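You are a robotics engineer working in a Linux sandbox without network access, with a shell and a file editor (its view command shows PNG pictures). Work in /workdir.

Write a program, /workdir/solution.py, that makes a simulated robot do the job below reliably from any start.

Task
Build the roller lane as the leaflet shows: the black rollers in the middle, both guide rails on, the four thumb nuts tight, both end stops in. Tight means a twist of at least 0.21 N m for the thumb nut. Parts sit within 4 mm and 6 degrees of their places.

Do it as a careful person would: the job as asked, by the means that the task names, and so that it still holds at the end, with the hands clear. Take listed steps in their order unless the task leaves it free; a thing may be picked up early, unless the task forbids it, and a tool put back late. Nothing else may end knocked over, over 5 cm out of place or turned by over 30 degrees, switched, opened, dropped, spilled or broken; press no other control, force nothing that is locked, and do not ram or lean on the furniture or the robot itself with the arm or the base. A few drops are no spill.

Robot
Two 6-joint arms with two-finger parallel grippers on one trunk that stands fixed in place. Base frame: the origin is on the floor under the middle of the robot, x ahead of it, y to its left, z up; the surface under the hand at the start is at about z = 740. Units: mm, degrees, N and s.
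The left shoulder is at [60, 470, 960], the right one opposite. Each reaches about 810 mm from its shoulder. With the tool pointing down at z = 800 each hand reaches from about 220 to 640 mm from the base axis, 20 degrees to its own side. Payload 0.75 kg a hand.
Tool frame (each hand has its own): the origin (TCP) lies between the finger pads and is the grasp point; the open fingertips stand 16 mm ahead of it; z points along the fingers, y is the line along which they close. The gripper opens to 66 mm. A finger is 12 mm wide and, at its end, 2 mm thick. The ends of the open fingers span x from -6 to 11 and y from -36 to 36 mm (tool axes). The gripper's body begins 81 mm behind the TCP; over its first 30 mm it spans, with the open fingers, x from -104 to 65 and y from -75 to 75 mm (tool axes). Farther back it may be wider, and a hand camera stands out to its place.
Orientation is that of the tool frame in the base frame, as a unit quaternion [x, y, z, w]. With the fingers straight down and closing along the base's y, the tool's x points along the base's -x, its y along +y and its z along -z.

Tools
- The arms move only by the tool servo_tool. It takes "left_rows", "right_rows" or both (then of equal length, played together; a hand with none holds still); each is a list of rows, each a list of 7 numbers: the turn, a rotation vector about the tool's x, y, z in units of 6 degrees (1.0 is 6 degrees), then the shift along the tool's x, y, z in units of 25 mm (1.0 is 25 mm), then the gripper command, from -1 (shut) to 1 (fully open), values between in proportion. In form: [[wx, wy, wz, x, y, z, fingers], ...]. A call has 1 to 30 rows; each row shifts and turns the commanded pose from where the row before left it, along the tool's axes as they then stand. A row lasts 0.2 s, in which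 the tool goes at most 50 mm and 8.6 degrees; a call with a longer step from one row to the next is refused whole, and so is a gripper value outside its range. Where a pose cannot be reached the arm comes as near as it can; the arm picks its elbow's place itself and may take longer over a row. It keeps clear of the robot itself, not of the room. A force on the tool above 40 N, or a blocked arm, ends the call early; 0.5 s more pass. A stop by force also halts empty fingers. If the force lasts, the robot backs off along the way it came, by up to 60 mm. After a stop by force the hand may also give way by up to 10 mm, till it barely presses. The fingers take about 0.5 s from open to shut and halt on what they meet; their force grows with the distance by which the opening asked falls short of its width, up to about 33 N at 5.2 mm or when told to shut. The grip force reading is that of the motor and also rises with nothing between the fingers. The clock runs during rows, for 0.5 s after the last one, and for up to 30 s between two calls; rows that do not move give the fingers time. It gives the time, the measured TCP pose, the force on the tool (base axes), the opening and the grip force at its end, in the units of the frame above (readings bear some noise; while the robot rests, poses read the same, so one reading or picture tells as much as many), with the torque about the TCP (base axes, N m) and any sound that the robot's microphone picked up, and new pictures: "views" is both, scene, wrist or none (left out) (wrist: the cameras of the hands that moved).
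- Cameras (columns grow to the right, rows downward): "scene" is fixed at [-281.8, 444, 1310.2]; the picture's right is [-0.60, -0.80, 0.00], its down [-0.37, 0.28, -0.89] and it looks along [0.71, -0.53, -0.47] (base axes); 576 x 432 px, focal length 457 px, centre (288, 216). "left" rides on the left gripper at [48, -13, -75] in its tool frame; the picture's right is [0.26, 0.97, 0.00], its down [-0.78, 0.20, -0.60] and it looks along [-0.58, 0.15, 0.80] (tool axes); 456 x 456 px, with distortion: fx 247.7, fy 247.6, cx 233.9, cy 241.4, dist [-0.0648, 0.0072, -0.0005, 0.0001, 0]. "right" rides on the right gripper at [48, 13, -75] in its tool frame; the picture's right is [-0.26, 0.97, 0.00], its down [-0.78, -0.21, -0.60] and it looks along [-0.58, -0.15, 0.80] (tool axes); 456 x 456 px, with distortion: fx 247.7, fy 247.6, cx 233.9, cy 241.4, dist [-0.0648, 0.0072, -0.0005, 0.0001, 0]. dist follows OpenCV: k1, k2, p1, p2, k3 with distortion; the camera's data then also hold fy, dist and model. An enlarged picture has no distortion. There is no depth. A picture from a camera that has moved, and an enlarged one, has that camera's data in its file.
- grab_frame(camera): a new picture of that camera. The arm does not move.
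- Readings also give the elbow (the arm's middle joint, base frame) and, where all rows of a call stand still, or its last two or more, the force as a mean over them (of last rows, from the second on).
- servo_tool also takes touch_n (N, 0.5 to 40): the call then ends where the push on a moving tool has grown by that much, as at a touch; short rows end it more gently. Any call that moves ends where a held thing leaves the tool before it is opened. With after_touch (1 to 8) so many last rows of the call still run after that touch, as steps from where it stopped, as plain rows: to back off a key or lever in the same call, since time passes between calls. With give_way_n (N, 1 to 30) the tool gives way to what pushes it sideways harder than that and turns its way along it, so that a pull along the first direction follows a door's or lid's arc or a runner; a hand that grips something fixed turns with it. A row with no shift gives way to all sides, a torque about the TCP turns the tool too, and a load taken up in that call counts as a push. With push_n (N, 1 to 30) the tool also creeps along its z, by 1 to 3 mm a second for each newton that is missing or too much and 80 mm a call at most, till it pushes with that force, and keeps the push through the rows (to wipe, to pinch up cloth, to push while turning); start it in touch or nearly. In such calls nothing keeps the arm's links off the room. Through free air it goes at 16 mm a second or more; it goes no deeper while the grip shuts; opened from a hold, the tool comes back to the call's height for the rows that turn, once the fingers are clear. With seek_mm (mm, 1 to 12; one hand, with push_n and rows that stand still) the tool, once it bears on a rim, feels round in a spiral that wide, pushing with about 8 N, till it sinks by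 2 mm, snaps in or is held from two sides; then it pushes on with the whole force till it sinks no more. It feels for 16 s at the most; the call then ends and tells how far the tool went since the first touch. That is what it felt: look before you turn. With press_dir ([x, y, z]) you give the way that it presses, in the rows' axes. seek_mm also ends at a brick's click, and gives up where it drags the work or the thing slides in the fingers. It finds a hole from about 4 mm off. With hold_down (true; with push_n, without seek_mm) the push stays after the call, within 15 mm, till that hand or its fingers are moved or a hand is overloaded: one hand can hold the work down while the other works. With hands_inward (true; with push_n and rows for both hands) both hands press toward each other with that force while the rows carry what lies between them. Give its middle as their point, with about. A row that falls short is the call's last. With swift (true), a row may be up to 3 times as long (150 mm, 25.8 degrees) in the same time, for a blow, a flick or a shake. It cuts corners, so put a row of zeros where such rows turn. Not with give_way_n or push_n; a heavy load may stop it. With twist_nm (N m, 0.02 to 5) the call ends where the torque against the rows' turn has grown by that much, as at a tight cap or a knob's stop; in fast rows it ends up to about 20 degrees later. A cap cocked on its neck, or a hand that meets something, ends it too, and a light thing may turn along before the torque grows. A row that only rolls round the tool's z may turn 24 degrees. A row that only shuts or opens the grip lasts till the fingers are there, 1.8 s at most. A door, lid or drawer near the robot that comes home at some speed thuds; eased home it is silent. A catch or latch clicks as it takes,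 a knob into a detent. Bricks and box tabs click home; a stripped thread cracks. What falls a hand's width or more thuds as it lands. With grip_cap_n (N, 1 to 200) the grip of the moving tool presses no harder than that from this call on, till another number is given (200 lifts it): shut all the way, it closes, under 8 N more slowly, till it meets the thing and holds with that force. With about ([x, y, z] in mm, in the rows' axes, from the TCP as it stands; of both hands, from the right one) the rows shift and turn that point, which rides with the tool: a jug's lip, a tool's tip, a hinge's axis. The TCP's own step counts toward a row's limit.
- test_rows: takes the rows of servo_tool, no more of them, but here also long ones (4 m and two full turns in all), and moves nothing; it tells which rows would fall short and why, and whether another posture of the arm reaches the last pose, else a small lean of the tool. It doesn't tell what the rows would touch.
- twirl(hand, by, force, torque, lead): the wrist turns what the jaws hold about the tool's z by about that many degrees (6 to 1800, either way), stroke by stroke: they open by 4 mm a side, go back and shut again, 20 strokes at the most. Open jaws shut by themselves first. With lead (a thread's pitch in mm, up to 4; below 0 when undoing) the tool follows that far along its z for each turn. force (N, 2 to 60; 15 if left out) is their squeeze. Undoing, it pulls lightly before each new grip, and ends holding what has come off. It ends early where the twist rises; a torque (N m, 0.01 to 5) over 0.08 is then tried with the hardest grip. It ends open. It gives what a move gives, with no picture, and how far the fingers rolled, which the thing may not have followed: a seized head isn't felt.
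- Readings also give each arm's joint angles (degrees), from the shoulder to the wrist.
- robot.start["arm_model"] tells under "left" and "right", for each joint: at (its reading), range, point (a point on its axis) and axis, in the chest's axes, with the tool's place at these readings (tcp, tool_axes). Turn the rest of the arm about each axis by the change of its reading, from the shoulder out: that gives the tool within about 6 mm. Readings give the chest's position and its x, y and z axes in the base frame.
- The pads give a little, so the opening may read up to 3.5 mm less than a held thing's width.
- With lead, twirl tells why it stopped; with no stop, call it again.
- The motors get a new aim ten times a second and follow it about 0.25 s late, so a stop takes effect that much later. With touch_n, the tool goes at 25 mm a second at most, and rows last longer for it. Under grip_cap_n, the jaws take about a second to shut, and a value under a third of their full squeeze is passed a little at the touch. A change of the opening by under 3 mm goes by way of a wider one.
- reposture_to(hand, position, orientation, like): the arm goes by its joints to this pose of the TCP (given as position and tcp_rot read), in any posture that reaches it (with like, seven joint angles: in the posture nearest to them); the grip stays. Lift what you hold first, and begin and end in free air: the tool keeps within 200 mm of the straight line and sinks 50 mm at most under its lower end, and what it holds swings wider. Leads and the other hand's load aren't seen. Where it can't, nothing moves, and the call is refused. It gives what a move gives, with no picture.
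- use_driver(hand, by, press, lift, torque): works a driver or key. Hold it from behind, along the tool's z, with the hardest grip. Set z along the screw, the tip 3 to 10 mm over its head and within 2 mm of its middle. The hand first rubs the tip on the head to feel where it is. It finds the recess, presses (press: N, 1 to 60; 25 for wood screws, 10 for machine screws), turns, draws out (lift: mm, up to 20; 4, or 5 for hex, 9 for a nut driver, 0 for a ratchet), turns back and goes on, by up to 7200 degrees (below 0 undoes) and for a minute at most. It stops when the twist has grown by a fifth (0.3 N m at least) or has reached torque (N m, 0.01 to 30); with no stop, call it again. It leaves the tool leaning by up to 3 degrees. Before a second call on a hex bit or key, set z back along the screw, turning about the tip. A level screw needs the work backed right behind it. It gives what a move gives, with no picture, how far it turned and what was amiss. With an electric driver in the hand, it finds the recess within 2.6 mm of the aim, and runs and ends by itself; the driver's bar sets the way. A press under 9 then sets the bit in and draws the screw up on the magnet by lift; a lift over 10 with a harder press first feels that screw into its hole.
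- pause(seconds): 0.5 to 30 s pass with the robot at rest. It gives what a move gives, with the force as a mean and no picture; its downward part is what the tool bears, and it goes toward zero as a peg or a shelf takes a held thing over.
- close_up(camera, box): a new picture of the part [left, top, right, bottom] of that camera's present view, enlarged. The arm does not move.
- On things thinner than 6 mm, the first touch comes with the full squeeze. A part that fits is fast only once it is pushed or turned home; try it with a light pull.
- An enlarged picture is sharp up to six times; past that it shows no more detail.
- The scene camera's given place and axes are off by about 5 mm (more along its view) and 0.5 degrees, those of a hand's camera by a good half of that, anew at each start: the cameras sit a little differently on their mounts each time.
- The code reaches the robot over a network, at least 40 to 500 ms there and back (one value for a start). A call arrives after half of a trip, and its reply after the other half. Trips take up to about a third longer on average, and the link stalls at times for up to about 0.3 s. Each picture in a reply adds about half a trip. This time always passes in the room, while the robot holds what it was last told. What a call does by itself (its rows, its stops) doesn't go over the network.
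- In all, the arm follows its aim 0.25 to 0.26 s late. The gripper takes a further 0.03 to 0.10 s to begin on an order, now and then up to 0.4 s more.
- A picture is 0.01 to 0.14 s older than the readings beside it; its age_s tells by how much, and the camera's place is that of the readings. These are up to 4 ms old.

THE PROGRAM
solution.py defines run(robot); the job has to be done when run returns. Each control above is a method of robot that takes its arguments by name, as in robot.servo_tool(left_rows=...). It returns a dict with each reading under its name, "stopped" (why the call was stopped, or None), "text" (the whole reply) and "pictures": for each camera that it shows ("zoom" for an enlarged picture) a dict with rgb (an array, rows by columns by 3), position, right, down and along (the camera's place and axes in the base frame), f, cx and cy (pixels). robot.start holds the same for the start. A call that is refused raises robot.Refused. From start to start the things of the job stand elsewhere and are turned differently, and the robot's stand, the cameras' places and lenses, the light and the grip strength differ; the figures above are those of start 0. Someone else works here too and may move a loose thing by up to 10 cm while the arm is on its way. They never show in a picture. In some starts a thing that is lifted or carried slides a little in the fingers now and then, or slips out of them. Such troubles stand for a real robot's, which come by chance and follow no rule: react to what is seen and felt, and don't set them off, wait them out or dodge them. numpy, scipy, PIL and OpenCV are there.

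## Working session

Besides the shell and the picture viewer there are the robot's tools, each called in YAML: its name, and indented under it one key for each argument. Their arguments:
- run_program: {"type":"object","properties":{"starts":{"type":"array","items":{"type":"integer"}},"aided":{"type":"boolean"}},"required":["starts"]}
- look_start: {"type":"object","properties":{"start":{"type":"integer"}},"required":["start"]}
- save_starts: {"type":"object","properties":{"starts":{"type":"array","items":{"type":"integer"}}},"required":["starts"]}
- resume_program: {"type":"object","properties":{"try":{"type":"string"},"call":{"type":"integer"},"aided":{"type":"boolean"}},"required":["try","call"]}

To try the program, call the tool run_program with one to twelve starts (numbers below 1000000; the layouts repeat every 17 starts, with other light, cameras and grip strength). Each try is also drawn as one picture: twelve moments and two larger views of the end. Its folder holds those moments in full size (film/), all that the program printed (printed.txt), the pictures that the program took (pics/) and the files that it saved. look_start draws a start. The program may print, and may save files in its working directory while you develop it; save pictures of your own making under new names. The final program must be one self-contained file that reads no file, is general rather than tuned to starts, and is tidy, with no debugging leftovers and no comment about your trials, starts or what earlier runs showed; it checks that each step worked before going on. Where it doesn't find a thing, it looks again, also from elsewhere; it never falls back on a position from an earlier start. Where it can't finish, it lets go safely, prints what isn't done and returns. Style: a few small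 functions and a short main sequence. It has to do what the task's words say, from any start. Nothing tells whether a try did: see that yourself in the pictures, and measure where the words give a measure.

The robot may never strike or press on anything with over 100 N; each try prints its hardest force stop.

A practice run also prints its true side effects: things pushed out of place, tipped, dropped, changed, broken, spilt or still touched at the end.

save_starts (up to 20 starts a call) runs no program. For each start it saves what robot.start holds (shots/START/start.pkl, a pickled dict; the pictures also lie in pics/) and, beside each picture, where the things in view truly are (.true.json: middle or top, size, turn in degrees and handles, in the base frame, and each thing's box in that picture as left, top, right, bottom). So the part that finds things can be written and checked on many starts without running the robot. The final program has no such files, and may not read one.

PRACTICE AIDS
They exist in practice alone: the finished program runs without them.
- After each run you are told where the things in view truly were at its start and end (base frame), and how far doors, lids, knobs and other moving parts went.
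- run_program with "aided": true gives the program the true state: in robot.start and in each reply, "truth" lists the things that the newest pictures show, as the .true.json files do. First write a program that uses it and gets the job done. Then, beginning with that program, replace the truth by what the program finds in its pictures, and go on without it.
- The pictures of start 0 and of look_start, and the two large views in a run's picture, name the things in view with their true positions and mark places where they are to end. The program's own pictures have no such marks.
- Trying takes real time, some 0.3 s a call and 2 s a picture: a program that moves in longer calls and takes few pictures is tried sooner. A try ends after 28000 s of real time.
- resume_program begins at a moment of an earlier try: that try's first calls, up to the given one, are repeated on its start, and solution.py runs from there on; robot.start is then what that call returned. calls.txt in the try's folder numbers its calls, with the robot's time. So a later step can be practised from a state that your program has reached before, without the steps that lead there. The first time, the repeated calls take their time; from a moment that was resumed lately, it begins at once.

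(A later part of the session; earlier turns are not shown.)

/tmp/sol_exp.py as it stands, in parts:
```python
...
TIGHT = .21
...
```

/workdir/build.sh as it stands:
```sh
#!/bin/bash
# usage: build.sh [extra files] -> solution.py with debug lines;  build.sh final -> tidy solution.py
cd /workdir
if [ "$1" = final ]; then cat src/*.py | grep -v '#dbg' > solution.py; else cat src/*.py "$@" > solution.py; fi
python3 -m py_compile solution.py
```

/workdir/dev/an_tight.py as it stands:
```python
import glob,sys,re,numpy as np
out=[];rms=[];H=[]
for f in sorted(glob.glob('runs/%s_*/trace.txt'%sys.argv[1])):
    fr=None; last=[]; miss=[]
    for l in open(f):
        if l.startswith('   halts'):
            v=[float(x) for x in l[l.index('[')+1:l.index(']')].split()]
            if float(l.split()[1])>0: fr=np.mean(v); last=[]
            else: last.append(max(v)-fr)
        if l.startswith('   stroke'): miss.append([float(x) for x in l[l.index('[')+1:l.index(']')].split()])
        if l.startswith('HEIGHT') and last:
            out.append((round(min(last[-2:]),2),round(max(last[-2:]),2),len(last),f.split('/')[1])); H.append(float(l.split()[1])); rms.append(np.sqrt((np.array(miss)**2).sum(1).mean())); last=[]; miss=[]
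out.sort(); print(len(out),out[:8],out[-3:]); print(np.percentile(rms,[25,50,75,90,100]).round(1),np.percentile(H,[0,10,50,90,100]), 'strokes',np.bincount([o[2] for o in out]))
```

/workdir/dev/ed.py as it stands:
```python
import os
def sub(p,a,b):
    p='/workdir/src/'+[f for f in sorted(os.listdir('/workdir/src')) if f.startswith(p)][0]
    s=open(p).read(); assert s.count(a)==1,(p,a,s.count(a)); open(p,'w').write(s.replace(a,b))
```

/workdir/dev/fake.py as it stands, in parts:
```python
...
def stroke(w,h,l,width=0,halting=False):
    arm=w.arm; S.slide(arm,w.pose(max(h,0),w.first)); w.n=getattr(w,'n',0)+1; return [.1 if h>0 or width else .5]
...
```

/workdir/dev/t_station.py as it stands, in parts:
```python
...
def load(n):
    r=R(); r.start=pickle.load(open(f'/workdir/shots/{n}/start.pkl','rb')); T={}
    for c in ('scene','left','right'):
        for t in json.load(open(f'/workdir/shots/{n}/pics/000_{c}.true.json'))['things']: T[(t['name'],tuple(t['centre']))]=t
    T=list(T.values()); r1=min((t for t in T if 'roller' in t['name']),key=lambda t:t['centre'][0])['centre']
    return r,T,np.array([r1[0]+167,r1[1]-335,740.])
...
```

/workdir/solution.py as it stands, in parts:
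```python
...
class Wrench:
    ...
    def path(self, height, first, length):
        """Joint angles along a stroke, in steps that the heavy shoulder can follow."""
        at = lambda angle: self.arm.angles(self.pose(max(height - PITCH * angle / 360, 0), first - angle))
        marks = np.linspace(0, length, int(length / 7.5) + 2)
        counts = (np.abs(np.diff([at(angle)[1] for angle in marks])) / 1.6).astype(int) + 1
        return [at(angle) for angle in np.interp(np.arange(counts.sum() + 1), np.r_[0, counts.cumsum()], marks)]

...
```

run_program:
  starts: [664,665,666,668,671,673,675,676,677,678,679,693]
  aided: true

```text
start 664: the program ran to its end; ended at 2250 s after 1064 calls; force stops 0; side effects: none; picture: runs/048_start664/film.png
truly, at the start (base frame, mm): short steel roller middle [428.0, 285.0, 771.0], turned -180.0 degrees; short rubber roller middle [584.0, 285.0, 771.0], turned -180.0 degrees; short rubber roller middle [662.0, 285.0, 771.0], turned -180.0 degrees; short steel roller middle [506.0, 285.0, 771.0], turned -180.0 degrees; guide rail middle [383.0, -40.0, 758.0], turned -93.0 degrees; guide rail middle [453.0, -74.0, 758.0], turned -87.0 degrees; end stop middle [602.0, -390.0, 786.0], turned 0.0 degrees; end stop middle [658.0, -390.0, 786.0], turned 0.0 degrees; thumb nut middle [384.0, -428.0, 749.0], turned 161.0 degrees; thumb nut middle [401.0, -523.0, 749.0], turned -93.0 degrees; thumb nut middle [373.0, -269.0, 749.0], turned -75.0 degrees; thumb nut middle [454.0, -281.0, 749.0], turned -3.0 degrees
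truly, at the end (base frame, mm): short steel roller middle [596.0, 62.0, 794.0], turned -90.0 degrees; short rubber roller middle [596.0, -88.0, 794.0], turned 90.0 degrees; short rubber roller middle [597.0, -13.0, 794.0], turned -90.0 degrees; short steel roller middle [594.0, -163.0, 794.0], turned 90.0 degrees; guide rail middle [684.0, -51.0, 818.0], turned -90.0 degrees; guide rail middle [505.0, -49.0, 818.0], turned -90.0 degrees; end stop middle [596.0, 140.0, 794.0], turned 90.0 degrees; end stop middle [596.0, -240.0, 794.0], turned -90.0 degrees; thumb nut middle [685.0, 100.0, 813.0], turned -128.0 degrees; thumb nut middle [505.0, 100.0, 813.0], turned -134.0 degrees; thumb nut middle [505.0, -200.0, 813.0], turned 132.0 degrees; thumb nut middle [685.0, -200.0, 813.0], turned -142.0 degrees
The roller lane is built.

start 665: the program ran to its end; ended at 2047 s after 1014 calls; force stops 0; side effects: none; picture: runs/048_start665/film.png
truly, at the start (base frame, mm): short steel roller middle [378.0, 235.0, 771.0], turned 180.0 degrees; short rubber roller middle [534.0, 235.0, 771.0], turned 180.0 degrees; short rubber roller middle [612.0, 235.0, 771.0], turned 180.0 degrees; short steel roller middle [456.0, 235.0, 771.0], turned 180.0 degrees; guide rail middle [311.0, -87.0, 758.0], turned -91.0 degrees; guide rail middle [398.0, -148.0, 758.0], turned -89.0 degrees; end stop middle [552.0, -440.0, 786.0], turned 0.0 degrees; end stop middle [608.0, -440.0, 786.0], turned 0.0 degrees; thumb nut middle [318.0, -468.0, 749.0], turned 94.0 degrees; thumb nut middle [404.0, -392.0, 755.0], turned -155.0 degrees; thumb nut middle [476.0, -508.0, 749.0], turned -67.0 degrees; thumb nut middle [306.0, -339.0, 749.0], turned 67.0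 degrees
truly, at the end (base frame, mm): short steel roller middle [546.0, 12.0, 794.0], turned -90.0 degrees; short rubber roller middle [544.0, -137.0, 794.0], turned 90.0 degrees; short rubber roller middle [545.0, -62.0, 794.0], turned -90.0 degrees; short steel roller middle [544.0, -213.0, 794.0], turned 90.0 degrees; guide rail middle [455.0, -100.0, 818.0], turned -90.0 degrees; guide rail middle [635.0, -101.0, 818.0], turned -90.0 degrees; end stop middle [546.0, 90.0, 794.0], turned 90.0 degrees; end stop middle [545.0, -290.0, 794.0], turned -90.0 degrees; thumb nut middle [635.0, -250.0, 813.0], turned -47.0 degrees; thumb nut middle [455.0, -250.0, 813.0], turned 173.0 degrees; thumb nut middle [455.0, 50.0, 813.0], turned -155.0 degrees; thumb nut middle [635.0, 50.0, 813.0], turned -97.0 degrees
The roller lane is built.

start 666: the program ran to its end; ended at 2241 s after 1073 calls; force stops 0; side effects: none; picture: runs/048_start666/film.png
truly, at the start (base frame, mm): short steel roller middle [428.0, 285.0, 771.0], turned 180.0 degrees; short rubber roller middle [584.0, 285.0, 771.0], turned 180.0 degrees; short rubber roller middle [662.0, 285.0, 771.0], turned 180.0 degrees; short steel roller middle [506.0, 285.0, 771.0], turned 180.0 degrees; guide rail middle [375.0, -9.0, 758.0], turned -88.0 degrees; guide rail middle [438.0, -40.0, 758.0], turned -90.0 degrees; end stop middle [602.0, -390.0, 786.0], turned 0.0 degrees; end stop middle [658.0, -390.0, 786.0], turned 0.0 degrees; thumb nut middle [427.0, -429.0, 750.0], turned 72.0 degrees; thumb nut middle [387.0, -487.0, 749.0], turned 6.0 degrees; thumb nut middle [367.0, -393.0, 749.0], turned 129.0 degrees; thumb nut middle [371.0, -229.0, 749.0], turned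 -174.0 degrees
truly, at the end (base frame, mm): short steel roller middle [595.0, 62.0, 794.0], turned -90.0 degrees; short rubber roller middle [595.0, -87.0, 794.0], turned 90.0 degrees; short rubber roller middle [595.0, -12.0, 794.0], turned -90.0 degrees; short steel roller middle [593.0, -163.0, 794.0], turned 90.0 degrees; guide rail middle [685.0, -49.0, 818.0], turned -90.0 degrees; guide rail middle [506.0, -50.0, 818.0], turned -90.0 degrees; end stop middle [595.0, 140.0, 794.0], turned 90.0 degrees; end stop middle [595.0, -239.0, 794.0], turned -90.0 degrees; thumb nut middle [505.0, 100.0, 813.0], turned -31.0 degrees; thumb nut middle [505.0, -200.0, 813.0], turned -25.0 degrees; thumb nut middle [685.0, 100.0, 813.0], turned 131.0 degrees; thumb nut middle [685.0, -200.0, 813.0], turned 36.0 degrees
The roller lane is built.

start 668: the program ran to its end; ended at 1826 s after 948 calls; force stops 0; side effects: none; picture: runs/048_start668/film.png
truly, at the start (base frame, mm): short steel roller middle [328.0, 235.0, 771.0], turned 180.0 degrees; short rubber roller middle [484.0, 235.0, 771.0], turned 180.0 degrees; short rubber roller middle [562.0, 235.0, 771.0], turned 180.0 degrees; short steel roller middle [406.0, 235.0, 771.0], turned 180.0 degrees; guide rail middle [281.0, -141.0, 758.0], turned -86.0 degrees; guide rail middle [355.0, -110.0, 758.0], turned -93.0 degrees; end stop middle [502.0, -440.0, 786.0], turned 0.0 degrees; end stop middle [558.0, -440.0, 786.0], turned 0.0 degrees; thumb nut middle [378.0, -323.0, 749.0], turned -118.0 degrees; thumb nut middle [266.0, -349.0, 749.0], turned -108.0 degrees; thumb nut middle [380.0, -422.0, 755.0], turned 160.0 degrees; thumb nut middle [354.0, -515.0, 749.0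], turned 23.0 degrees
truly, at the end (base frame, mm): short steel roller middle [496.0, 13.0, 794.0], turned -90.0 degrees; short rubber roller middle [496.0, -137.0, 794.0], turned -90.0 degrees; short rubber roller middle [495.0, -62.0, 794.0], turned -90.0 degrees; short steel roller middle [495.0, -212.0, 794.0], turned -90.0 degrees; guide rail middle [586.0, -101.0, 818.0], turned 90.0 degrees; guide rail middle [405.0, -100.0, 818.0], turned -90.0 degrees; end stop middle [496.0, 90.0, 794.0], turned 90.0 degrees; end stop middle [496.0, -290.0, 794.0], turned -90.0 degrees; thumb nut middle [405.0, 50.0, 813.0], turned 174.0 degrees; thumb nut middle [405.0, -250.0, 813.0], turned 76.0 degrees; thumb nut middle [585.0, -250.0, 813.0], turned -99.0 degrees; thumb nut middle [585.0, 50.0, 813.0], turned -71.0 degrees
The roller lane is built.

start 671: the program ran to its end; ended at 1956 s after 1082 calls; force stops 0; side effects: none; picture: runs/048_start671/film.png
truly, at the start (base frame, mm): short steel roller middle [378.0, 335.0, 771.0], turned 180.0 degrees; short rubber roller middle [534.0, 335.0, 771.0], turned 180.0 degrees; short rubber roller middle [612.0, 335.0, 771.0], turned 180.0 degrees; short steel roller middle [456.0, 335.0, 771.0], turned 180.0 degrees; guide rail middle [324.0, -85.0, 758.0], turned 95.0 degrees; guide rail middle [387.0, -27.0, 758.0], turned -90.0 degrees; end stop middle [552.0, -340.0, 786.0], turned 0.0 degrees; end stop middle [608.0, -340.0, 786.0], turned 0.0 degrees; thumb nut middle [461.0, -490.0, 749.0], turned 139.0 degrees; thumb nut middle [415.0, -322.0, 755.0], turned 114.0 degrees; thumb nut middle [489.0, -427.0, 749.0], turned 82.0 degrees; thumb nut middle [514.0, -203.0,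 749.0], turned 3.0 degrees
truly, at the end (base frame, mm): short steel roller middle [546.0, 113.0, 794.0], turned -90.0 degrees; short rubber roller middle [545.0, -37.0, 794.0], turned -90.0 degrees; short rubber roller middle [545.0, 38.0, 794.0], turned -90.0 degrees; short steel roller middle [544.0, -113.0, 794.0], turned 90.0 degrees; guide rail middle [454.0, 1.0, 818.0], turned 90.0 degrees; guide rail middle [635.0, -1.0, 818.0], turned -90.0 degrees; end stop middle [546.0, 190.0, 794.0], turned 90.0 degrees; end stop middle [545.0, -190.0, 794.0], turned -90.0 degrees; thumb nut middle [455.0, -150.0, 813.0], turned -144.0 degrees; thumb nut middle [635.0, -150.0, 813.0], turned -157.0 degrees; thumb nut middle [455.0, 150.0, 813.0], turned -79.0 degrees; thumb nut middle [635.0, 150.0, 813.0], turned -156.0 degrees
The roller lane is built.

start 673: the program ran to its end; ended at 1826 s after 1011 calls; force stops 0; side effects: none; picture: runs/048_start673/film.png
truly, at the start (base frame, mm): short steel roller middle [378.0, 385.0, 771.0], turned -180.0 degrees; short rubber roller middle [534.0, 385.0, 771.0], turned -180.0 degrees; short rubber roller middle [612.0, 385.0, 771.0], turned -180.0 degrees; short steel roller middle [456.0, 385.0, 771.0], turned -180.0 degrees; guide rail middle [321.0, 41.0, 758.0], turned -88.0 degrees; guide rail middle [394.0, 84.0, 758.0], turned -93.0 degrees; end stop middle [552.0, -290.0, 786.0], turned 0.0 degrees; end stop middle [608.0, -290.0, 786.0], turned 0.0 degrees; thumb nut middle [360.0, -178.0, 749.0], turned 56.0 degrees; thumb nut middle [355.0, -385.0, 749.0], turned -168.0 degrees; thumb nut middle [411.0, -371.0, 749.0], turned -97.0 degrees; thumb nut middle [572.0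, 55.0, 749.0], turned 23.0 degrees
truly, at the end (base frame, mm): short steel roller middle [544.0, -62.0, 794.0], turned -90.0 degrees; short rubber roller middle [545.0, 12.0, 794.0], turned -90.0 degrees; short rubber roller middle [545.0, 87.0, 794.0], turned -90.0 degrees; short steel roller middle [544.0, 163.0, 794.0], turned -90.0 degrees; guide rail middle [634.0, 49.0, 818.0], turned -90.0 degrees; guide rail middle [455.0, 49.0, 818.0], turned 90.0 degrees; end stop middle [546.0, 239.0, 794.0], turned 90.0 degrees; end stop middle [545.0, -140.0, 794.0], turned -90.0 degrees; thumb nut middle [635.0, -100.0, 813.0], turned -103.0 degrees; thumb nut middle [455.0, 200.0, 813.0], turned 41.0 degrees; thumb nut middle [455.0, -100.0, 813.0], turned -138.0 degrees; thumb nut middle [635.0, 200.0, 813.0], turned 41.0 degrees
The roller lane is built.

start 675: the program ran to its end; ended at 1881 s after 1021 calls; force stops 0; side effects: none; picture: runs/048_start675/film.png
truly, at the start (base frame, mm): short steel roller middle [278.0, 335.0, 771.0], turned -180.0 degrees; short rubber roller middle [434.0, 335.0, 771.0], turned -180.0 degrees; short rubber roller middle [512.0, 335.0, 771.0], turned -180.0 degrees; short steel roller middle [356.0, 335.0, 771.0], turned -180.0 degrees; guide rail middle [236.0, 5.0, 758.0], turned -86.0 degrees; guide rail middle [298.0, 39.0, 758.0], turned -90.0 degrees; end stop middle [452.0, -340.0, 786.0], turned 0.0 degrees; end stop middle [508.0, -340.0, 786.0], turned 0.0 degrees; thumb nut middle [281.0, -201.0, 749.0], turned 89.0 degrees; thumb nut middle [461.0, -27.0, 749.0], turned -153.0 degrees; thumb nut middle [346.0, -435.0, 749.0], turned -132.0 degrees; thumb nut middle [398.0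, -210.0, 749.0], turned 89.0 degrees; leaflet middle [716.0, -118.0, 873.0], turned -99.0 degrees
truly, at the end (base frame, mm): short steel roller middle [444.0, -112.0, 794.0], turned -90.0 degrees; short rubber roller middle [444.0, -38.0, 794.0], turned -90.0 degrees; short rubber roller middle [446.0, 38.0, 794.0], turned -90.0 degrees; short steel roller middle [445.0, 113.0, 794.0], turned -90.0 degrees; guide rail middle [355.0, -1.0, 818.0], turned -90.0 degrees; guide rail middle [536.0, 1.0, 818.0], turned -90.0 degrees; end stop middle [445.0, 190.0, 794.0], turned -90.0 degrees; end stop middle [446.0, -189.0, 794.0], turned -90.0 degrees; thumb nut middle [535.0, -150.0, 813.0], turned 45.0 degrees; thumb nut middle [355.0, -150.0, 813.0], turned 137.0 degrees; thumb nut middle [535.0, 150.0, 813.0], turned -87.0 degrees; thumb nut middle [355.0, 150.0, 813.0], turned 160.0 degrees
The roller lane is built.

start 676: the program ran to its end; ended at 2297 s after 1090 calls; force stops 0; side effects: none; picture: runs/048_start676/film.png
truly, at the start (base frame, mm): short steel roller middle [428.0, 385.0, 771.0], turned -180.0 degrees; short rubber roller middle [584.0, 385.0, 771.0], turned -180.0 degrees; short rubber roller middle [662.0, 385.0, 771.0], turned -180.0 degrees; short steel roller middle [506.0, 385.0, 771.0], turned -180.0 degrees; guide rail middle [380.0, 90.0, 758.0], turned -80.0 degrees; guide rail middle [463.0, 103.0, 758.0], turned 89.0 degrees; end stop middle [602.0, -290.0, 786.0], turned 0.0 degrees; end stop middle [658.0, -290.0, 786.0], turned 0.0 degrees; thumb nut middle [412.0, -405.0, 749.0], turned -35.0 degrees; thumb nut middle [448.0, -164.0, 749.0], turned -17.0 degrees; thumb nut middle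 [386.0, -158.0, 749.0], turned 87.0 degrees; thumb nut middle [594.0, 69.0, 749.0], turned 63.0 degrees
truly, at the end (base frame, mm): short steel roller middle [593.0, -62.0, 794.0], turned 90.0 degrees; short rubber roller middle [596.0, 12.0, 794.0], turned -90.0 degrees; short rubber roller middle [593.0, 87.0, 794.0], turned -90.0 degrees; short steel roller middle [595.0, 162.0, 794.0], turned 90.0 degrees; guide rail middle [686.0, 50.0, 818.0], turned -90.0 degrees; guide rail middle [506.0, 49.0, 818.0], turned 90.0 degrees; end stop middle [596.0, 239.0, 794.0], turned 90.0 degrees; end stop middle [596.0, -140.0, 794.0], turned -90.0 degrees; thumb nut middle [505.0, -100.0, 813.0], turned -134.0 degrees; thumb nut middle [505.0, 200.0, 813.0], turned -59.0 degrees; thumb nut middle [685.0, -100.0, 813.0], turned -29.0 degrees; thumb nut middle [685.0, 200.0, 813.0], turned 70.0 degrees
The roller lane is built.

start 677: the program ran to its end; ended at 1973 s after 928 calls; force stops 0; side effects: none; picture: runs/048_start677/film.png
truly, at the start (base frame, mm): short steel roller middle [278.0, 435.0, 771.0], turned 180.0 degrees; short rubber roller middle [434.0, 435.0, 771.0], turned 180.0 degrees; short rubber roller middle [512.0, 435.0, 771.0], turned 180.0 degrees; short steel roller middle [356.0, 435.0, 771.0], turned 180.0 degrees; guide rail middle [222.0, -4.0, 758.0], turned -93.0 degrees; guide rail middle [301.0, 115.0, 758.0], turned 94.0 degrees; end stop middle [452.0, -240.0, 786.0], turned 0.0 degrees; end stop middle [508.0, -240.0, 786.0], turned 0.0 degrees; thumb nut middle [331.0, -221.0, 755.0], turned -85.0 degrees; thumb nut middle [319.0, -312.0, 749.0], turned 33.0 degrees; thumb nut middle [297.0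, -102.0, 749.0], turned 50.0 degrees; thumb nut middle [209.0, -223.0, 749.0], turned 37.0 degrees; leaflet middle [739.0, 176.0, 873.0], turned -101.0 degrees
truly, at the end (base frame, mm): short steel roller middle [446.0, 212.0, 794.0], turned 90.0 degrees; short rubber roller middle [446.0, 63.0, 794.0], turned -90.0 degrees; short rubber roller middle [445.0, 138.0, 794.0], turned -90.0 degrees; short steel roller middle [444.0, -12.0, 794.0], turned -90.0 degrees; guide rail middle [355.0, 100.0, 818.0], turned -90.0 degrees; guide rail middle [534.0, 99.0, 818.0], turned -90.0 degrees; end stop middle [444.0, 290.0, 794.0], turned -90.0 degrees; end stop middle [446.0, -90.0, 794.0], turned -90.0 degrees; thumb nut middle [535.0, -50.0, 813.0], turned -44.0 degrees; thumb nut middle [355.0, -50.0, 813.0], turned -33.0 degrees; thumb nut middle [535.0, 250.0, 813.0], turned 101.0 degrees; thumb nut middle [355.0, 250.0, 813.0], turned 135.0 degrees
The roller lane is built.

start 678: the program ran to its end; ended at 1764 s after 915 calls; force stops 0; side effects: none; picture: runs/048_start678/film.png
truly, at the start (base frame, mm): short steel roller middle [278.0, 335.0, 771.0], turned 180.0 degrees; short rubber roller middle [434.0, 335.0, 771.0], turned 180.0 degrees; short rubber roller middle [512.0, 335.0, 771.0], turned 180.0 degrees; short steel roller middle [356.0, 335.0, 771.0], turned 180.0 degrees; guide rail middle [221.0, 53.0, 758.0], turned 90.0 degrees; guide rail middle [278.0, 9.0, 758.0], turned -92.0 degrees; end stop middle [452.0, -340.0, 786.0], turned 0.0 degrees; end stop middle [508.0, -340.0, 786.0], turned 0.0 degrees; thumb nut middle [305.0, -208.0, 749.0], turned -100.0 degrees; thumb nut middle [481.0, -81.0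, 749.0], turned 3.0 degrees; thumb nut middle [299.0, -465.0, 749.0], turned 65.0 degrees; thumb nut middle [319.0, -311.0, 755.0], turned -97.0 degrees; leaflet middle [688.0, 118.0, 873.0], turned -86.0 degrees
truly, at the end (base frame, mm): short steel roller middle [445.0, -113.0, 794.0], turned -90.0 degrees; short rubber roller middle [445.0, -38.0, 794.0], turned -90.0 degrees; short rubber roller middle [444.0, 37.0, 794.0], turned 90.0 degrees; short steel roller middle [444.0, 113.0, 794.0], turned -90.0 degrees; guide rail middle [356.0, -1.0, 818.0], turned 90.0 degrees; guide rail middle [534.0, 1.0, 818.0], turned -90.0 degrees; end stop middle [446.0, 190.0, 794.0], turned -90.0 degrees; end stop middle [445.0, -189.0, 794.0], turned -90.0 degrees; thumb nut middle [535.0, 150.0, 813.0], turned -173.0 degrees; thumb nut middle [355.0, -150.0, 813.0], turned -29.0 degrees; thumb nut middle [355.0, 150.0, 813.0], turned 12.0 degrees; thumb nut middle [535.0, -150.0, 813.0], turned 128.0 degrees
The roller lane is built.

start 679: the program ran to its end; ended at 1814 s after 974 calls; force stops 0; side effects: none; picture: runs/048_start679/film.png
truly, at the start (base frame, mm): short steel roller middle [278.0, 335.0, 771.0], turned -180.0 degrees; short rubber roller middle [434.0, 335.0, 771.0], turned -180.0 degrees; short rubber roller middle [512.0, 335.0, 771.0], turned -180.0 degrees; short steel roller middle [356.0, 335.0, 771.0], turned -180.0 degrees; guide rail middle [214.0, -46.0, 758.0], turned -90.0 degrees; guide rail middle [269.0, 10.0, 758.0], turned -94.0 degrees; end stop middle [452.0, -340.0, 786.0], turned 0.0 degrees; end stop middle [508.0, -340.0, 786.0], turned 0.0 degrees; thumb nut middle [224.0, -379.0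, 749.0], turned 150.0 degrees; thumb nut middle [344.0, -299.0, 755.0], turned -118.0 degrees; thumb nut middle [262.0, -196.0, 749.0], turned 25.0 degrees; thumb nut middle [290.0, -312.0, 755.0], turned 159.0 degrees; leaflet middle [692.0, 8.0, 873.0], turned -85.0 degrees
truly, at the end (base frame, mm): short steel roller middle [446.0, 113.0, 794.0], turned 90.0 degrees; short rubber roller middle [444.0, -38.0, 794.0], turned -90.0 degrees; short rubber roller middle [445.0, 37.0, 794.0], turned 90.0 degrees; short steel roller middle [446.0, -113.0, 794.0], turned -90.0 degrees; guide rail middle [356.0, 1.0, 818.0], turned -90.0 degrees; guide rail middle [535.0, -1.0, 818.0], turned -90.0 degrees; end stop middle [446.0, 190.0, 794.0], turned -90.0 degrees; end stop middle [445.0, -190.0, 794.0], turned -90.0 degrees; thumb nut middle [355.0, 150.0, 813.0], turned 54.0 degrees; thumb nut middle [355.0, -150.0, 813.0], turned 155.0 degrees; thumb nut middle [535.0, 150.0, 813.0], turned -160.0 degrees; thumb nut middle [535.0, -150.0, 813.0], turned 17.0 degrees
The roller lane is built.

start 693: the program ran to its end; ended at 2102 s after 1079 calls; force stops 0; side effects: none; picture: runs/048_start693/film.png
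truly, at the start (base frame, mm): short steel roller middle [428.0, 385.0, 771.0], turned 180.0 degrees; short rubber roller middle [584.0, 385.0, 771.0], turned 180.0 degrees; short rubber roller middle [662.0, 385.0, 771.0], turned 180.0 degrees; short steel roller middle [506.0, 385.0, 771.0], turned 180.0 degrees; guide rail middle [380.0, 90.0, 758.0], turned -80.0 degrees; guide rail middle [463.0, 103.0, 758.0], turned 89.0 degrees; end stop middle [602.0, -290.0, 786.0], turned 0.0 degrees; end stop middle [658.0, -290.0, 786.0], turned 0.0 degrees; thumb nut middle [412.0, -405.0, 749.0], turned -35.0 degrees; thumb nut middle [448.0, -164.0, 749.0], turned -17.0 degrees; thumb nut middle [386.0, -159.0, 749.0], turned 87.0 degrees; thumb nut middle [594.0, 69.0, 749.0], turned 63.0 degrees
truly, at the end (base frame, mm): short steel roller middle [593.0, -62.0, 794.0], turned 90.0 degrees; short rubber roller middle [595.0, 12.0, 794.0], turned -90.0 degrees; short rubber roller middle [595.0, 87.0, 794.0], turned -90.0 degrees; short steel roller middle [596.0, 163.0, 794.0], turned -90.0 degrees; guide rail middle [684.0, 50.0, 818.0], turned -90.0 degrees; guide rail middle [506.0, 50.0, 818.0], turned 90.0 degrees; end stop middle [597.0, 239.0, 794.0], turned 90.0 degrees; end stop middle [595.0, -140.0, 794.0], turned -90.0 degrees; thumb nut middle [505.0, 200.0, 813.0], turned -109.0 degrees; thumb nut middle [505.0, -100.0, 813.0], turned -116.0 degrees; thumb nut middle [685.0, -100.0, 813.0], turned -64.0 degrees; thumb nut middle [685.0, 200.0, 813.0], turned 57.0 degrees
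The roller lane is built.
```

```bash
cd /workdir; for d in runs/048_*; do echo "== $d"; grep -E "TROUBLE|STOP|CRASH|REACH.*servo" $d/trace.txt | cut -c1-170; done; python3 dev/an_tight.py 048 | cut -c1-400
python3 - <<'E'
import sys; sys.path.insert(0,'/workdir/dev')
from ed import sub
sub('k_','''            if cell.setbacks > 8:
                raise
''','''            if cell.setbacks > 8:
                raise
            print("Trying again:", trouble)
''')
E
./build.sh final; cp solution.py final_049.py; rm -rf src_049; cp -r src src_049; wc -l solution.py; grep -nE "dbg|trace\(|snap\(|truth|open\(|pickle|imwrite|print\(" solution.py; awk 'length>120' solution.py | wc -l; python3 -m pyflakes solution.py 2>&1 | head; head -30 solution.py; grep -nE "^\s*#" solution.py | grep -v -- "-----"
```

```text
== runs/048_start664
== runs/048_start665
== runs/048_start666
   STOP 101 servo_tool stopped in row 12 (left hand): the held thing left the tool; the commanded pose is now the measured one
TROUBLE the left arm was stopped on its way call 103
== runs/048_start668
== runs/048_start671
   STOP 336 servo_tool stopped in row 9 (right hand): the held thing left the tool; the commanded pose is now the measured one
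TROUBLE the right arm was stopped on its way call 338
== runs/048_start673
   STOP 254 servo_tool stopped in row 10 (left hand): the held thing left the tool; the commanded pose is now the measured one
TROUBLE the left arm was stopped on its way call 256
== runs/048_start675
TROUBLE things are not where they were call 632
== runs/048_start676
== runs/048_start677
== runs/048_start678
   REACH 274 servo_tool [left hand out of reach, approached as far as the arm can: row 5 (row 5: the arm would meet the robot's body; short by 4.0 mm and 0.0 degrees)]
TROUBLE the left hand was stopped call 276
== runs/048_start679
   STOP 47 servo_tool stopped in row 9 (left hand): the held thing left the tool; the commanded pose is now the measured one
TROUBLE the left arm was stopped on its way call 49
== runs/048_start693
48 [(np.float64(0.23), np.float64(0.26), 2, '048_start676'), (np.float64(0.31), np.float64(0.39), 4, '048_start677'), (np.float64(0.32), np.float64(0.33), 2, '048_start679'), (np.float64(0.35), np.float64(0.48), 2, '048_start675'), (np.float64(0.36), np.float64(0.4), 2, '048_start679'), (np.float64(0.36), np.float64(0.43), 2, '048_start676'), (np.float64(0.37), np.float64(0.44), 2, '048_start679')
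[1.1 1.3 1.6 2.1 2.4] [-0.68  -0.099  0.065  0.421  0.99 ] strokes [ 0  0 47  0  1]
2183 solution.py
2105:            print("Trying again:", trouble)
2181:            print("Stopped:", trouble)
2183:    print("Not done: " + ", ".join(undone) if undone else "The roller lane is built.")
0
python3.13: No module named pyflakes
"""Builds the roller lane in the leaflet's order: rollers, guide rails, thumb nuts, end stops.

The shapes of the frame, the parts and the fingers are fitted to the pictures, which tells where the parts lie and
where the hands truly are. Each part is looked at before it is taken, in the fingers, and after it is set down.
"""
from contextlib import suppress
from math import acos, atan2, cos, hypot, sin

import cv2
import numpy as np
from scipy.linalg import block_diag
from scipy.spatial.transform import Rotation

(X, Y, Z), SAME = np.eye(3), np.eye(4)


class Trouble(Exception):
    """A step did not work."""


# ---------------------------------------------------------------- poses

def unit(v):
    v = np.asarray(v, float)
    return v / np.maximum(np.linalg.norm(v, axis=-1, keepdims=True), 1e-12)


def turn(axis, degrees):
    return cv2.Rodrigues(axis * (degrees * np.pi / 180))[0]

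218:# Masses (kg) at the elbow, the wrist and the fingers, and the torques (N m) that the shoulder can lift and hold.
279:# Lane axes: origin on the table under the middle of the frame, x across the lane, y along it.
397:# The ways in which each part can lie on a flat surface, the usual one first.
401:# Lines that outline each long part from most sides; that of a roller holds for an eye on its z axis.
414:# How far from the axis of a lens, in focal lengths, its model is trusted.
416:# Colours relative to the table top.
842:    # Joint zeros, sag, gear errors, the place of the frame, that of the fingers, and what drifts as the arm moves.
1252:# Places on the table (lane axes) for the left and the right camera to look at, round by round.
1524:# The load (kg) times its lever (mm) that the pads keep from turning, for each newton of squeeze.
```

```bash
cd /workdir; grep -E "WRENCH|halts|HEIGHT" runs/048_start676/trace.txt; echo; grep -E "WRENCH|halts|HEIGHT" runs/048_start693/trace.txt; python3 - <<'E'
import pickle
for r in('048_start676','048_start693','047_start642','047_start659'):
    L=pickle.load(open(f'/workdir/runs/{r}/log.pkl','rb')); print(r,max(max(l['left']['ff'],l['right']['ff']) for l in L))
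E
grep -B12 -A8 "halts 40" runs/048_start676/trace.txt | grep -E "stroke|halts|--" | cut -c1-110
```

```text
WRENCH right 50 40 48.00 call 385
HEIGHT 7.62 [err [-0.01 -0.06  0.02] true [  90. -150.   81.] -3.00 0]
   halts 40.00 [0.07 0.07 0.02 0.00 0.03 0.04 0.07 0.05]
   halts 0.00 [0.42 0.40 0.30 0.20 0.01 0.31 0.49 0.41]
   halts 0.00 [0.35 0.39 0.34 0.22 0.12 0.25 0.42 0.35]
HEIGHT 0.08 [err [-0.02 -0.16  0.48] true [  90. -150.   73.] -29.00 0]
WRENCH right 115 130 15.00 call 569
HEIGHT 7.85 [err [0.2  0.04 0.25] true [ -90. -150.   81.] -109.00 0]
   halts 40.00 [0.01 0.01 -0.01 -0.03 0.01 0.00]
   halts 0.00 [0.14 0.43 0.27 0.15 0.07 0.30]
   halts 0.00 [0.12 0.36 0.25 0.17 0.05 0.24]
HEIGHT 0.31 [err [ 0.04 -0.31  0.71] true [ -90. -150.   73.] -134.00 0]
WRENCH left 15 75 42.00 call 683
HEIGHT 7.49 [err [-0.02  0.19 -0.11] true [ 90. 150.  81.] 96.00 0]
   halts 40.00 [0.08 0.08 0.01 0.00 0.02 0.05 0.06 0.03]
   halts 0.00 [0.44 0.46 0.33 0.24 0.15 0.41 0.32]
   halts 0.00 [0.37 0.45 0.33 0.25 0.13 0.33 0.39]
HEIGHT -0.12 [err [0.05 0.22 0.28] true [ 90. 150.  73.] 70.00 0]
WRENCH left 20 130 0.00 call 867
HEIGHT 8.07 [err [0.28 0.28 0.47] true [-90. 150.  81.] -38.00 0]
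   halts 40.00 [0.05 0.02 0.03 0.03 -0.03 0.01]
   halts 0.00 [0.21 0.10 0.23 0.25 0.18 0.11]
   halts 0.00 [0.21 0.04 0.26 0.28 0.22 0.09]
HEIGHT 0.69 [err [0.22 0.28 1.09] true [-90. 150.  73.] -59.00 0]

WRENCH right 50 40 48.00 call 390
HEIGHT 7.65 [err [ 0.01 -0.08  0.05] true [  90. -150.   81.] -27.00 0]
   halts 40.00 [0.07 0.06 0.07 0.00 0.03 0.01 0.05 0.06]
   halts 0.00 [0.44 0.47 0.36 0.37 0.46 0.62 0.74 0.59]
   halts 0.00 [0.46 0.56 0.63 0.46 0.27 0.25 0.46 0.59]
HEIGHT 0.04 [err [ 0.09 -0.23  0.44] true [  90. -150.   73.] -64.00 0]
WRENCH right 115 130 25.00 call 573
HEIGHT 7.77 [err [0.07 0.25 0.17] true [ -90. -150.   81.] -78.00 0]
   halts 40.00 [0.02 0.02 0.03 -0.05 -0.04 0.03]
   halts 0.00 [0.41 0.27 0.45 0.71 0.42 0.29]
   halts 0.00 [0.46 0.35 0.41 0.71 0.40 0.30]
HEIGHT 0.07 [err [ 0.02 -0.24  0.47] true [ -90. -150.   73.] -116.00 0]
WRENCH left 15 75 42.00 call 691
HEIGHT 7.70 [err [0.03 0.18 0.1 ] true [ 90. 150.  81.] 95.00 0]
   halts 40.00 [0.06 0.08 0.06 0.00 0.03 0.01 0.06 0.06]
   halts 0.00 [0.32 0.30 0.64 0.66 0.50 0.39 0.33]
   halts 0.00 [0.47 0.41 0.42 0.68 0.46 0.37 0.32]
HEIGHT -0.01 [err [ 0.37 -0.08  0.39] true [ 90. 150.  73.] 57.00 0]
WRENCH left 20 130 0.00 call 865
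HEIGHT 8.09 [err [ 0.27 -0.3   0.49] true [-90. 150.  81.] -76.00 0]
   halts 40.00 [0.07 0.04 -0.01 0.06 0.04 -0.02]
   halts 0.00 [0.35 0.54 0.48 0.39 0.21 0.48]
   halts 0.00 [0.25 0.52 0.51 0.33 0.26 0.40]
HEIGHT 0.67 [err [ 0.03 -0.02  1.07] true [-90. 150.  73.] -109.00 0]
048_start676 23.0
048_start693 34.0
047_start642 33.9
047_start659 33.8
   stroke h 1.7 len 40 op 26.5 twist 0.10 lag 0.1 [-0.49  0.24 -0.14]
   stroke h 1.5 len 40 op 26.9 twist 0.16 lag -0.1 [-0.29  0.05 -0.47]
   stroke h 1.4 len 40 op 26.6 twist 0.08 lag -0.1 [-1.09 -0.17 -0.72]
   stroke h 1.2 len 40 op 26.5 twist 0.12 lag -0.2 [-1.09  0.21 -0.76]
   stroke h 1.1 len 40 op 27.1 twist 0.09 lag -0.1 [-0.47  0.06 -0.5 ]
   stroke h 1.0 len 40 op 26.6 twist 0.10 lag -0.1 [-0.07  0.11  0.07]
   stroke h 0.8 len 40 op 26.4 twist 0.09 lag -0.3 [-0.77 -0.04 -0.18]
   stroke h 0.7 len 40 op 26.7 twist 0.10 lag -0.1 [-1.2   0.12 -1.73]
   stroke h 0.5 len 40 op 27.0 twist 0.10 lag -0.5 [-0.16  0.05 -0.75]
   stroke h 0.4 len 40 op 26.3 twist 0.10 lag -0.0 [0.13 0.33 0.92]
   stroke h 0.3 len 40 op 26.5 twist -0.08 lag -0.2 [-0.09 -0.03  0.48]
   stroke h 0.1 len 40 op 26.5 twist 0.35 lag -1.0 [-0.18  0.19 -0.35]
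   halts 40.00 [0.07 0.07 0.02 0.00 0.03 0.04 0.07 0.05]
   stroke h 8.0 len 40 op 39.8 twist 0.07 lag -0.2 [0.1  0.16 1.41]
   halts 0.00 [0.42 0.40 0.30 0.20 0.01 0.31 0.49 0.41]
   stroke h -0.0 len 40 op 26.7 twist 0.49 lag -1.1 [-0.48 -0.16 -1.69]
   halts 0.00 [0.35 0.39 0.34 0.22 0.12 0.25 0.42 0.35]
   stroke h -0.0 len 40 op 26.6 twist 0.42 lag -0.9 [0.83 0.25 0.45]
--
   stroke h 3.8 len 130 op 26.9 twist 0.03 lag -0.3 [ 1.86 -0.64  0.23]
   stroke h 3.3 len 130 op 26.5 twist 0.04 lag -0.3 [ 0.42 -0.47 -0.64]
   stroke h 2.9 len 130 op 26.5 twist 0.04 lag -0.3 [ 1.65 -0.43 -0.78]
   stroke h 2.4 len 130 op 27.1 twist 0.06 lag -0.4 [ 1.34 -0.55  0.17]
   stroke h 2.0 len 130 op 26.6 twist 0.04 lag -0.6 [ 0.54 -0.43 -0.39]
   stroke h 1.5 len 130 op 26.4 twist 0.06 lag -0.5 [ 0.86 -0.62 -0.53]
   stroke h 1.1 len 130 op 26.9 twist 0.02 lag -0.6 [ 1.03 -0.33 -0.59]
   stroke h 0.6 len 44 op 26.6 twist 0.05 lag -0.5 [ 1.03 -0.08  0.25]
   stroke h 0.5 len 44 op 26.6 twist 0.03 lag -0.4 [ 1.45  0.22 -0.  ]
   stroke h 0.3 len 44 op 27.0 twist 0.25 lag -1.7 [ 1.18  0.27 -0.37]
   stroke h 0.2 len 44 op 26.6 twist 0.25 lag -1.5 [ 1.03  0.08 -0.  ]
   stroke h 0.0 len 44 op 26.6 twist 0.37 lag -2.0 [ 0.62 -0.09  0.45]
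   halts 40.00 [0.01 0.01 -0.01 -0.03 0.01 0.00]
   stroke h 8.0 len 44 op 40.3 twist 0.01 lag -0.3 [-1.07  0.54 -0.78]
   halts 0.00 [0.14 0.43 0.27 0.15 0.07 0.30]
   stroke h -0.1 len 44 op 26.6 twist 0.43 lag -2.1 [ 0.62 -0.11 -0.66]
   halts 0.00 [0.12 0.36 0.25 0.17 0.05 0.24]
   stroke h -0.1 len 44 op 26.6 twist 0.36 lag -1.7 [ 1.02  0.1  -0.57]
--
   stroke h 2.5 len 75 op 26.1 twist 0.09 lag -0.3 [ 0.14 -0.5   0.56]
   stroke h 2.3 len 75 op 27.2 twist 0.13 lag -0.4 [-0.02  0.06 -0.73]
   stroke h 2.0 len 75 op 26.4 twist 0.10 lag 0.0 [-0.09 -0.31 -0.68]
   stroke h 1.8 len 75 op 27.0 twist 0.14 lag -0.8 [ 0.08 -0.17 -0.53]
   stroke h 1.5 len 75 op 26.7 twist 0.11 lag -0.0 [ 0.01 -0.01 -0.7 ]
   stroke h 1.2 len 75 op 27.1 twist 0.13 lag -0.4 [ 0.28 -0.64 -0.45]
   stroke h 1.0 len 75 op 26.5 twist 0.12 lag -0.4 [-0.1   0.2  -0.64]
   stroke h 0.7 len 75 op 27.0 twist 0.14 lag -0.7 [-0.08  0.2  -0.28]
   stroke h 0.5 len 44 op 27.1 twist 0.08 lag -0.6 [-0.37  0.62 -0.34]
   stroke h 0.3 len 44 op 26.5 twist 0.04 lag -0.3 [ 0.1  -0.11 -0.76]
   stroke h 0.2 len 44 op 26.8 twist 0.25 lag -0.7 [ 0.19 -0.32 -0.21]
   stroke h 0.0 len 44 op 27.1 twist 0.35 lag -0.8 [-0.3  -0.01 -0.28]
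   halts 40.00 [0.08 0.08 0.01 0.00 0.02 0.05 0.06 0.03]
   stroke h 8.0 len 44 op 39.9 twist 0.08 lag -0.2 [ 0.27 -1.01 -0.4 ]
   halts 0.00 [0.44 0.46 0.33 0.24 0.15 0.41 0.32]
   stroke h -0.1 len 44 op 26.9 twist 0.46 lag -1.0 [ 0.1  -0.19 -1.59]
   halts 0.00 [0.37 0.45 0.33 0.25 0.13 0.33 0.39]
   stroke h -0.1 len 44 op 27.1 twist 0.45 lag -0.8 [-0.2   0.21 -1.08]
--
   stroke h 5.8 len 130 op 26.2 twist 0.04 lag -0.5 [-0.03 -0.84  1.96]
   stroke h 5.4 len 130 op 26.7 twist 0.06 lag -1.0 [ 0.24 -0.4   2.37]
   stroke h 4.9 len 130 op 26.9 twist 0.06 lag -0.5 [ 0.06 -0.12  1.14]
   stroke h 4.5 len 130 op 26.5 twist 0.02 lag -0.5 [0.26 0.08 1.79]
   stroke h 4.0 len 130 op 26.9 twist 0.11 lag -0.9 [-0.21 -0.85  1.35]
   stroke h 3.6 len 130 op 26.4 twist 0.12 lag -0.5 [-0.23 -0.02 -0.41]
   stroke h 3.1 len 130 op 26.5 twist 0.02 lag -0.4 [0.15 0.18 1.14]
   stroke h 2.7 len 130 op 26.9 twist 0.05 lag -0.6 [ 0.17  0.54 -2.17]
   stroke h 2.2 len 130 op 26.8 twist 0.02 lag 0.0 [-0.19 -0.64  1.74]
   stroke h 1.8 len 130 op 26.3 twist 0.04 lag -0.5 [0.34 0.11 1.08]
   stroke h 1.3 len 130 op 27.0 twist 0.09 lag -0.4 [ 0.11 -0.23  0.73]
   stroke h 0.8 len 130 op 26.9 twist 0.29 lag -1.4 [0.07 0.18 2.48]
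   halts 40.00 [0.05 0.02 0.03 0.03 -0.03 0.01]
   stroke h 8.0 len 44 op 39.8 twist 0.05 lag -0.2 [-0.21  0.26 -3.35]
   halts 0.00 [0.21 0.10 0.23 0.25 0.18 0.11]
   stroke h 0.4 len 44 op 26.6 twist 0.25 lag -0.7 [ 0.95 -2.42  3.73]
   halts 0.00 [0.21 0.04 0.26 0.28 0.22 0.09]
   stroke h 0.4 len 44 op 26.8 twist 0.28 lag -0.7 [-0.13 -0.29  2.01]
```

```bash
cd /workdir; python3 - <<'E'
import sys; sys.path.insert(0,'/workdir/dev')
from ed import sub
sub('j_','short, twist, resisted = min(44, self.length), 0, 0','short, twist, hardest = min(44, self.length), 0, [0, 0]')
sub('j_','''            resisted = resisted + 1 if max(self.stroke(height, short, halting=True)) - friction > TIGHT else 0
            if resisted == 2:
                return True
        return False
''','''            if min(hardest) < 1.4 * TIGHT:
                hardest = sorted(hardest + [max(self.stroke(height, short, halting=True)) - friction])[-2:]
        return min(hardest) > TIGHT
''')
E
./build.sh final; cp solution.py final_049.py; rm -rf src_049; cp -r src src_049; grep -A16 "def run_down" solution.py; (python3 dev/fake.py 12 & python3 dev/fake.py 0; wait); cmp solution.py final_049.py
```

```text
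    def run_down(self, height):
        """Turns the nut down from a height, at last in short strokes. Tells whether it then resists as if tight."""
        short, twist, hardest = min(44, self.length), 0, [0, 0]
        while height > 3 or (height > -.3 and twist < 1.2 * TIGHT):
            length = self.length if height > .7 else short
            twist = self.stroke(height, length)[0]
            height -= PITCH * length / 360
        friction = np.mean(self.stroke(8, short, NUT_OPENING, halting=True))
        for _ in range(8):
            if min(hardest) < 1.4 * TIGHT:
                hardest = sorted(hardest + [max(self.stroke(height, short, halting=True)) - friction])[-2:]
        return min(hardest) > TIGHT

    def inspect(self, nut):
        """Looks, from just above it, how high the nut is over its seat."""
        arm, above = self.arm, self.pose(nut.position[2] - self.home[2, 3] + 22, self.first - self.length / 2)
        if gap(arm.goal, above)[0] < 40:
0 The roller lane is built.
12 The roller lane is built.
```

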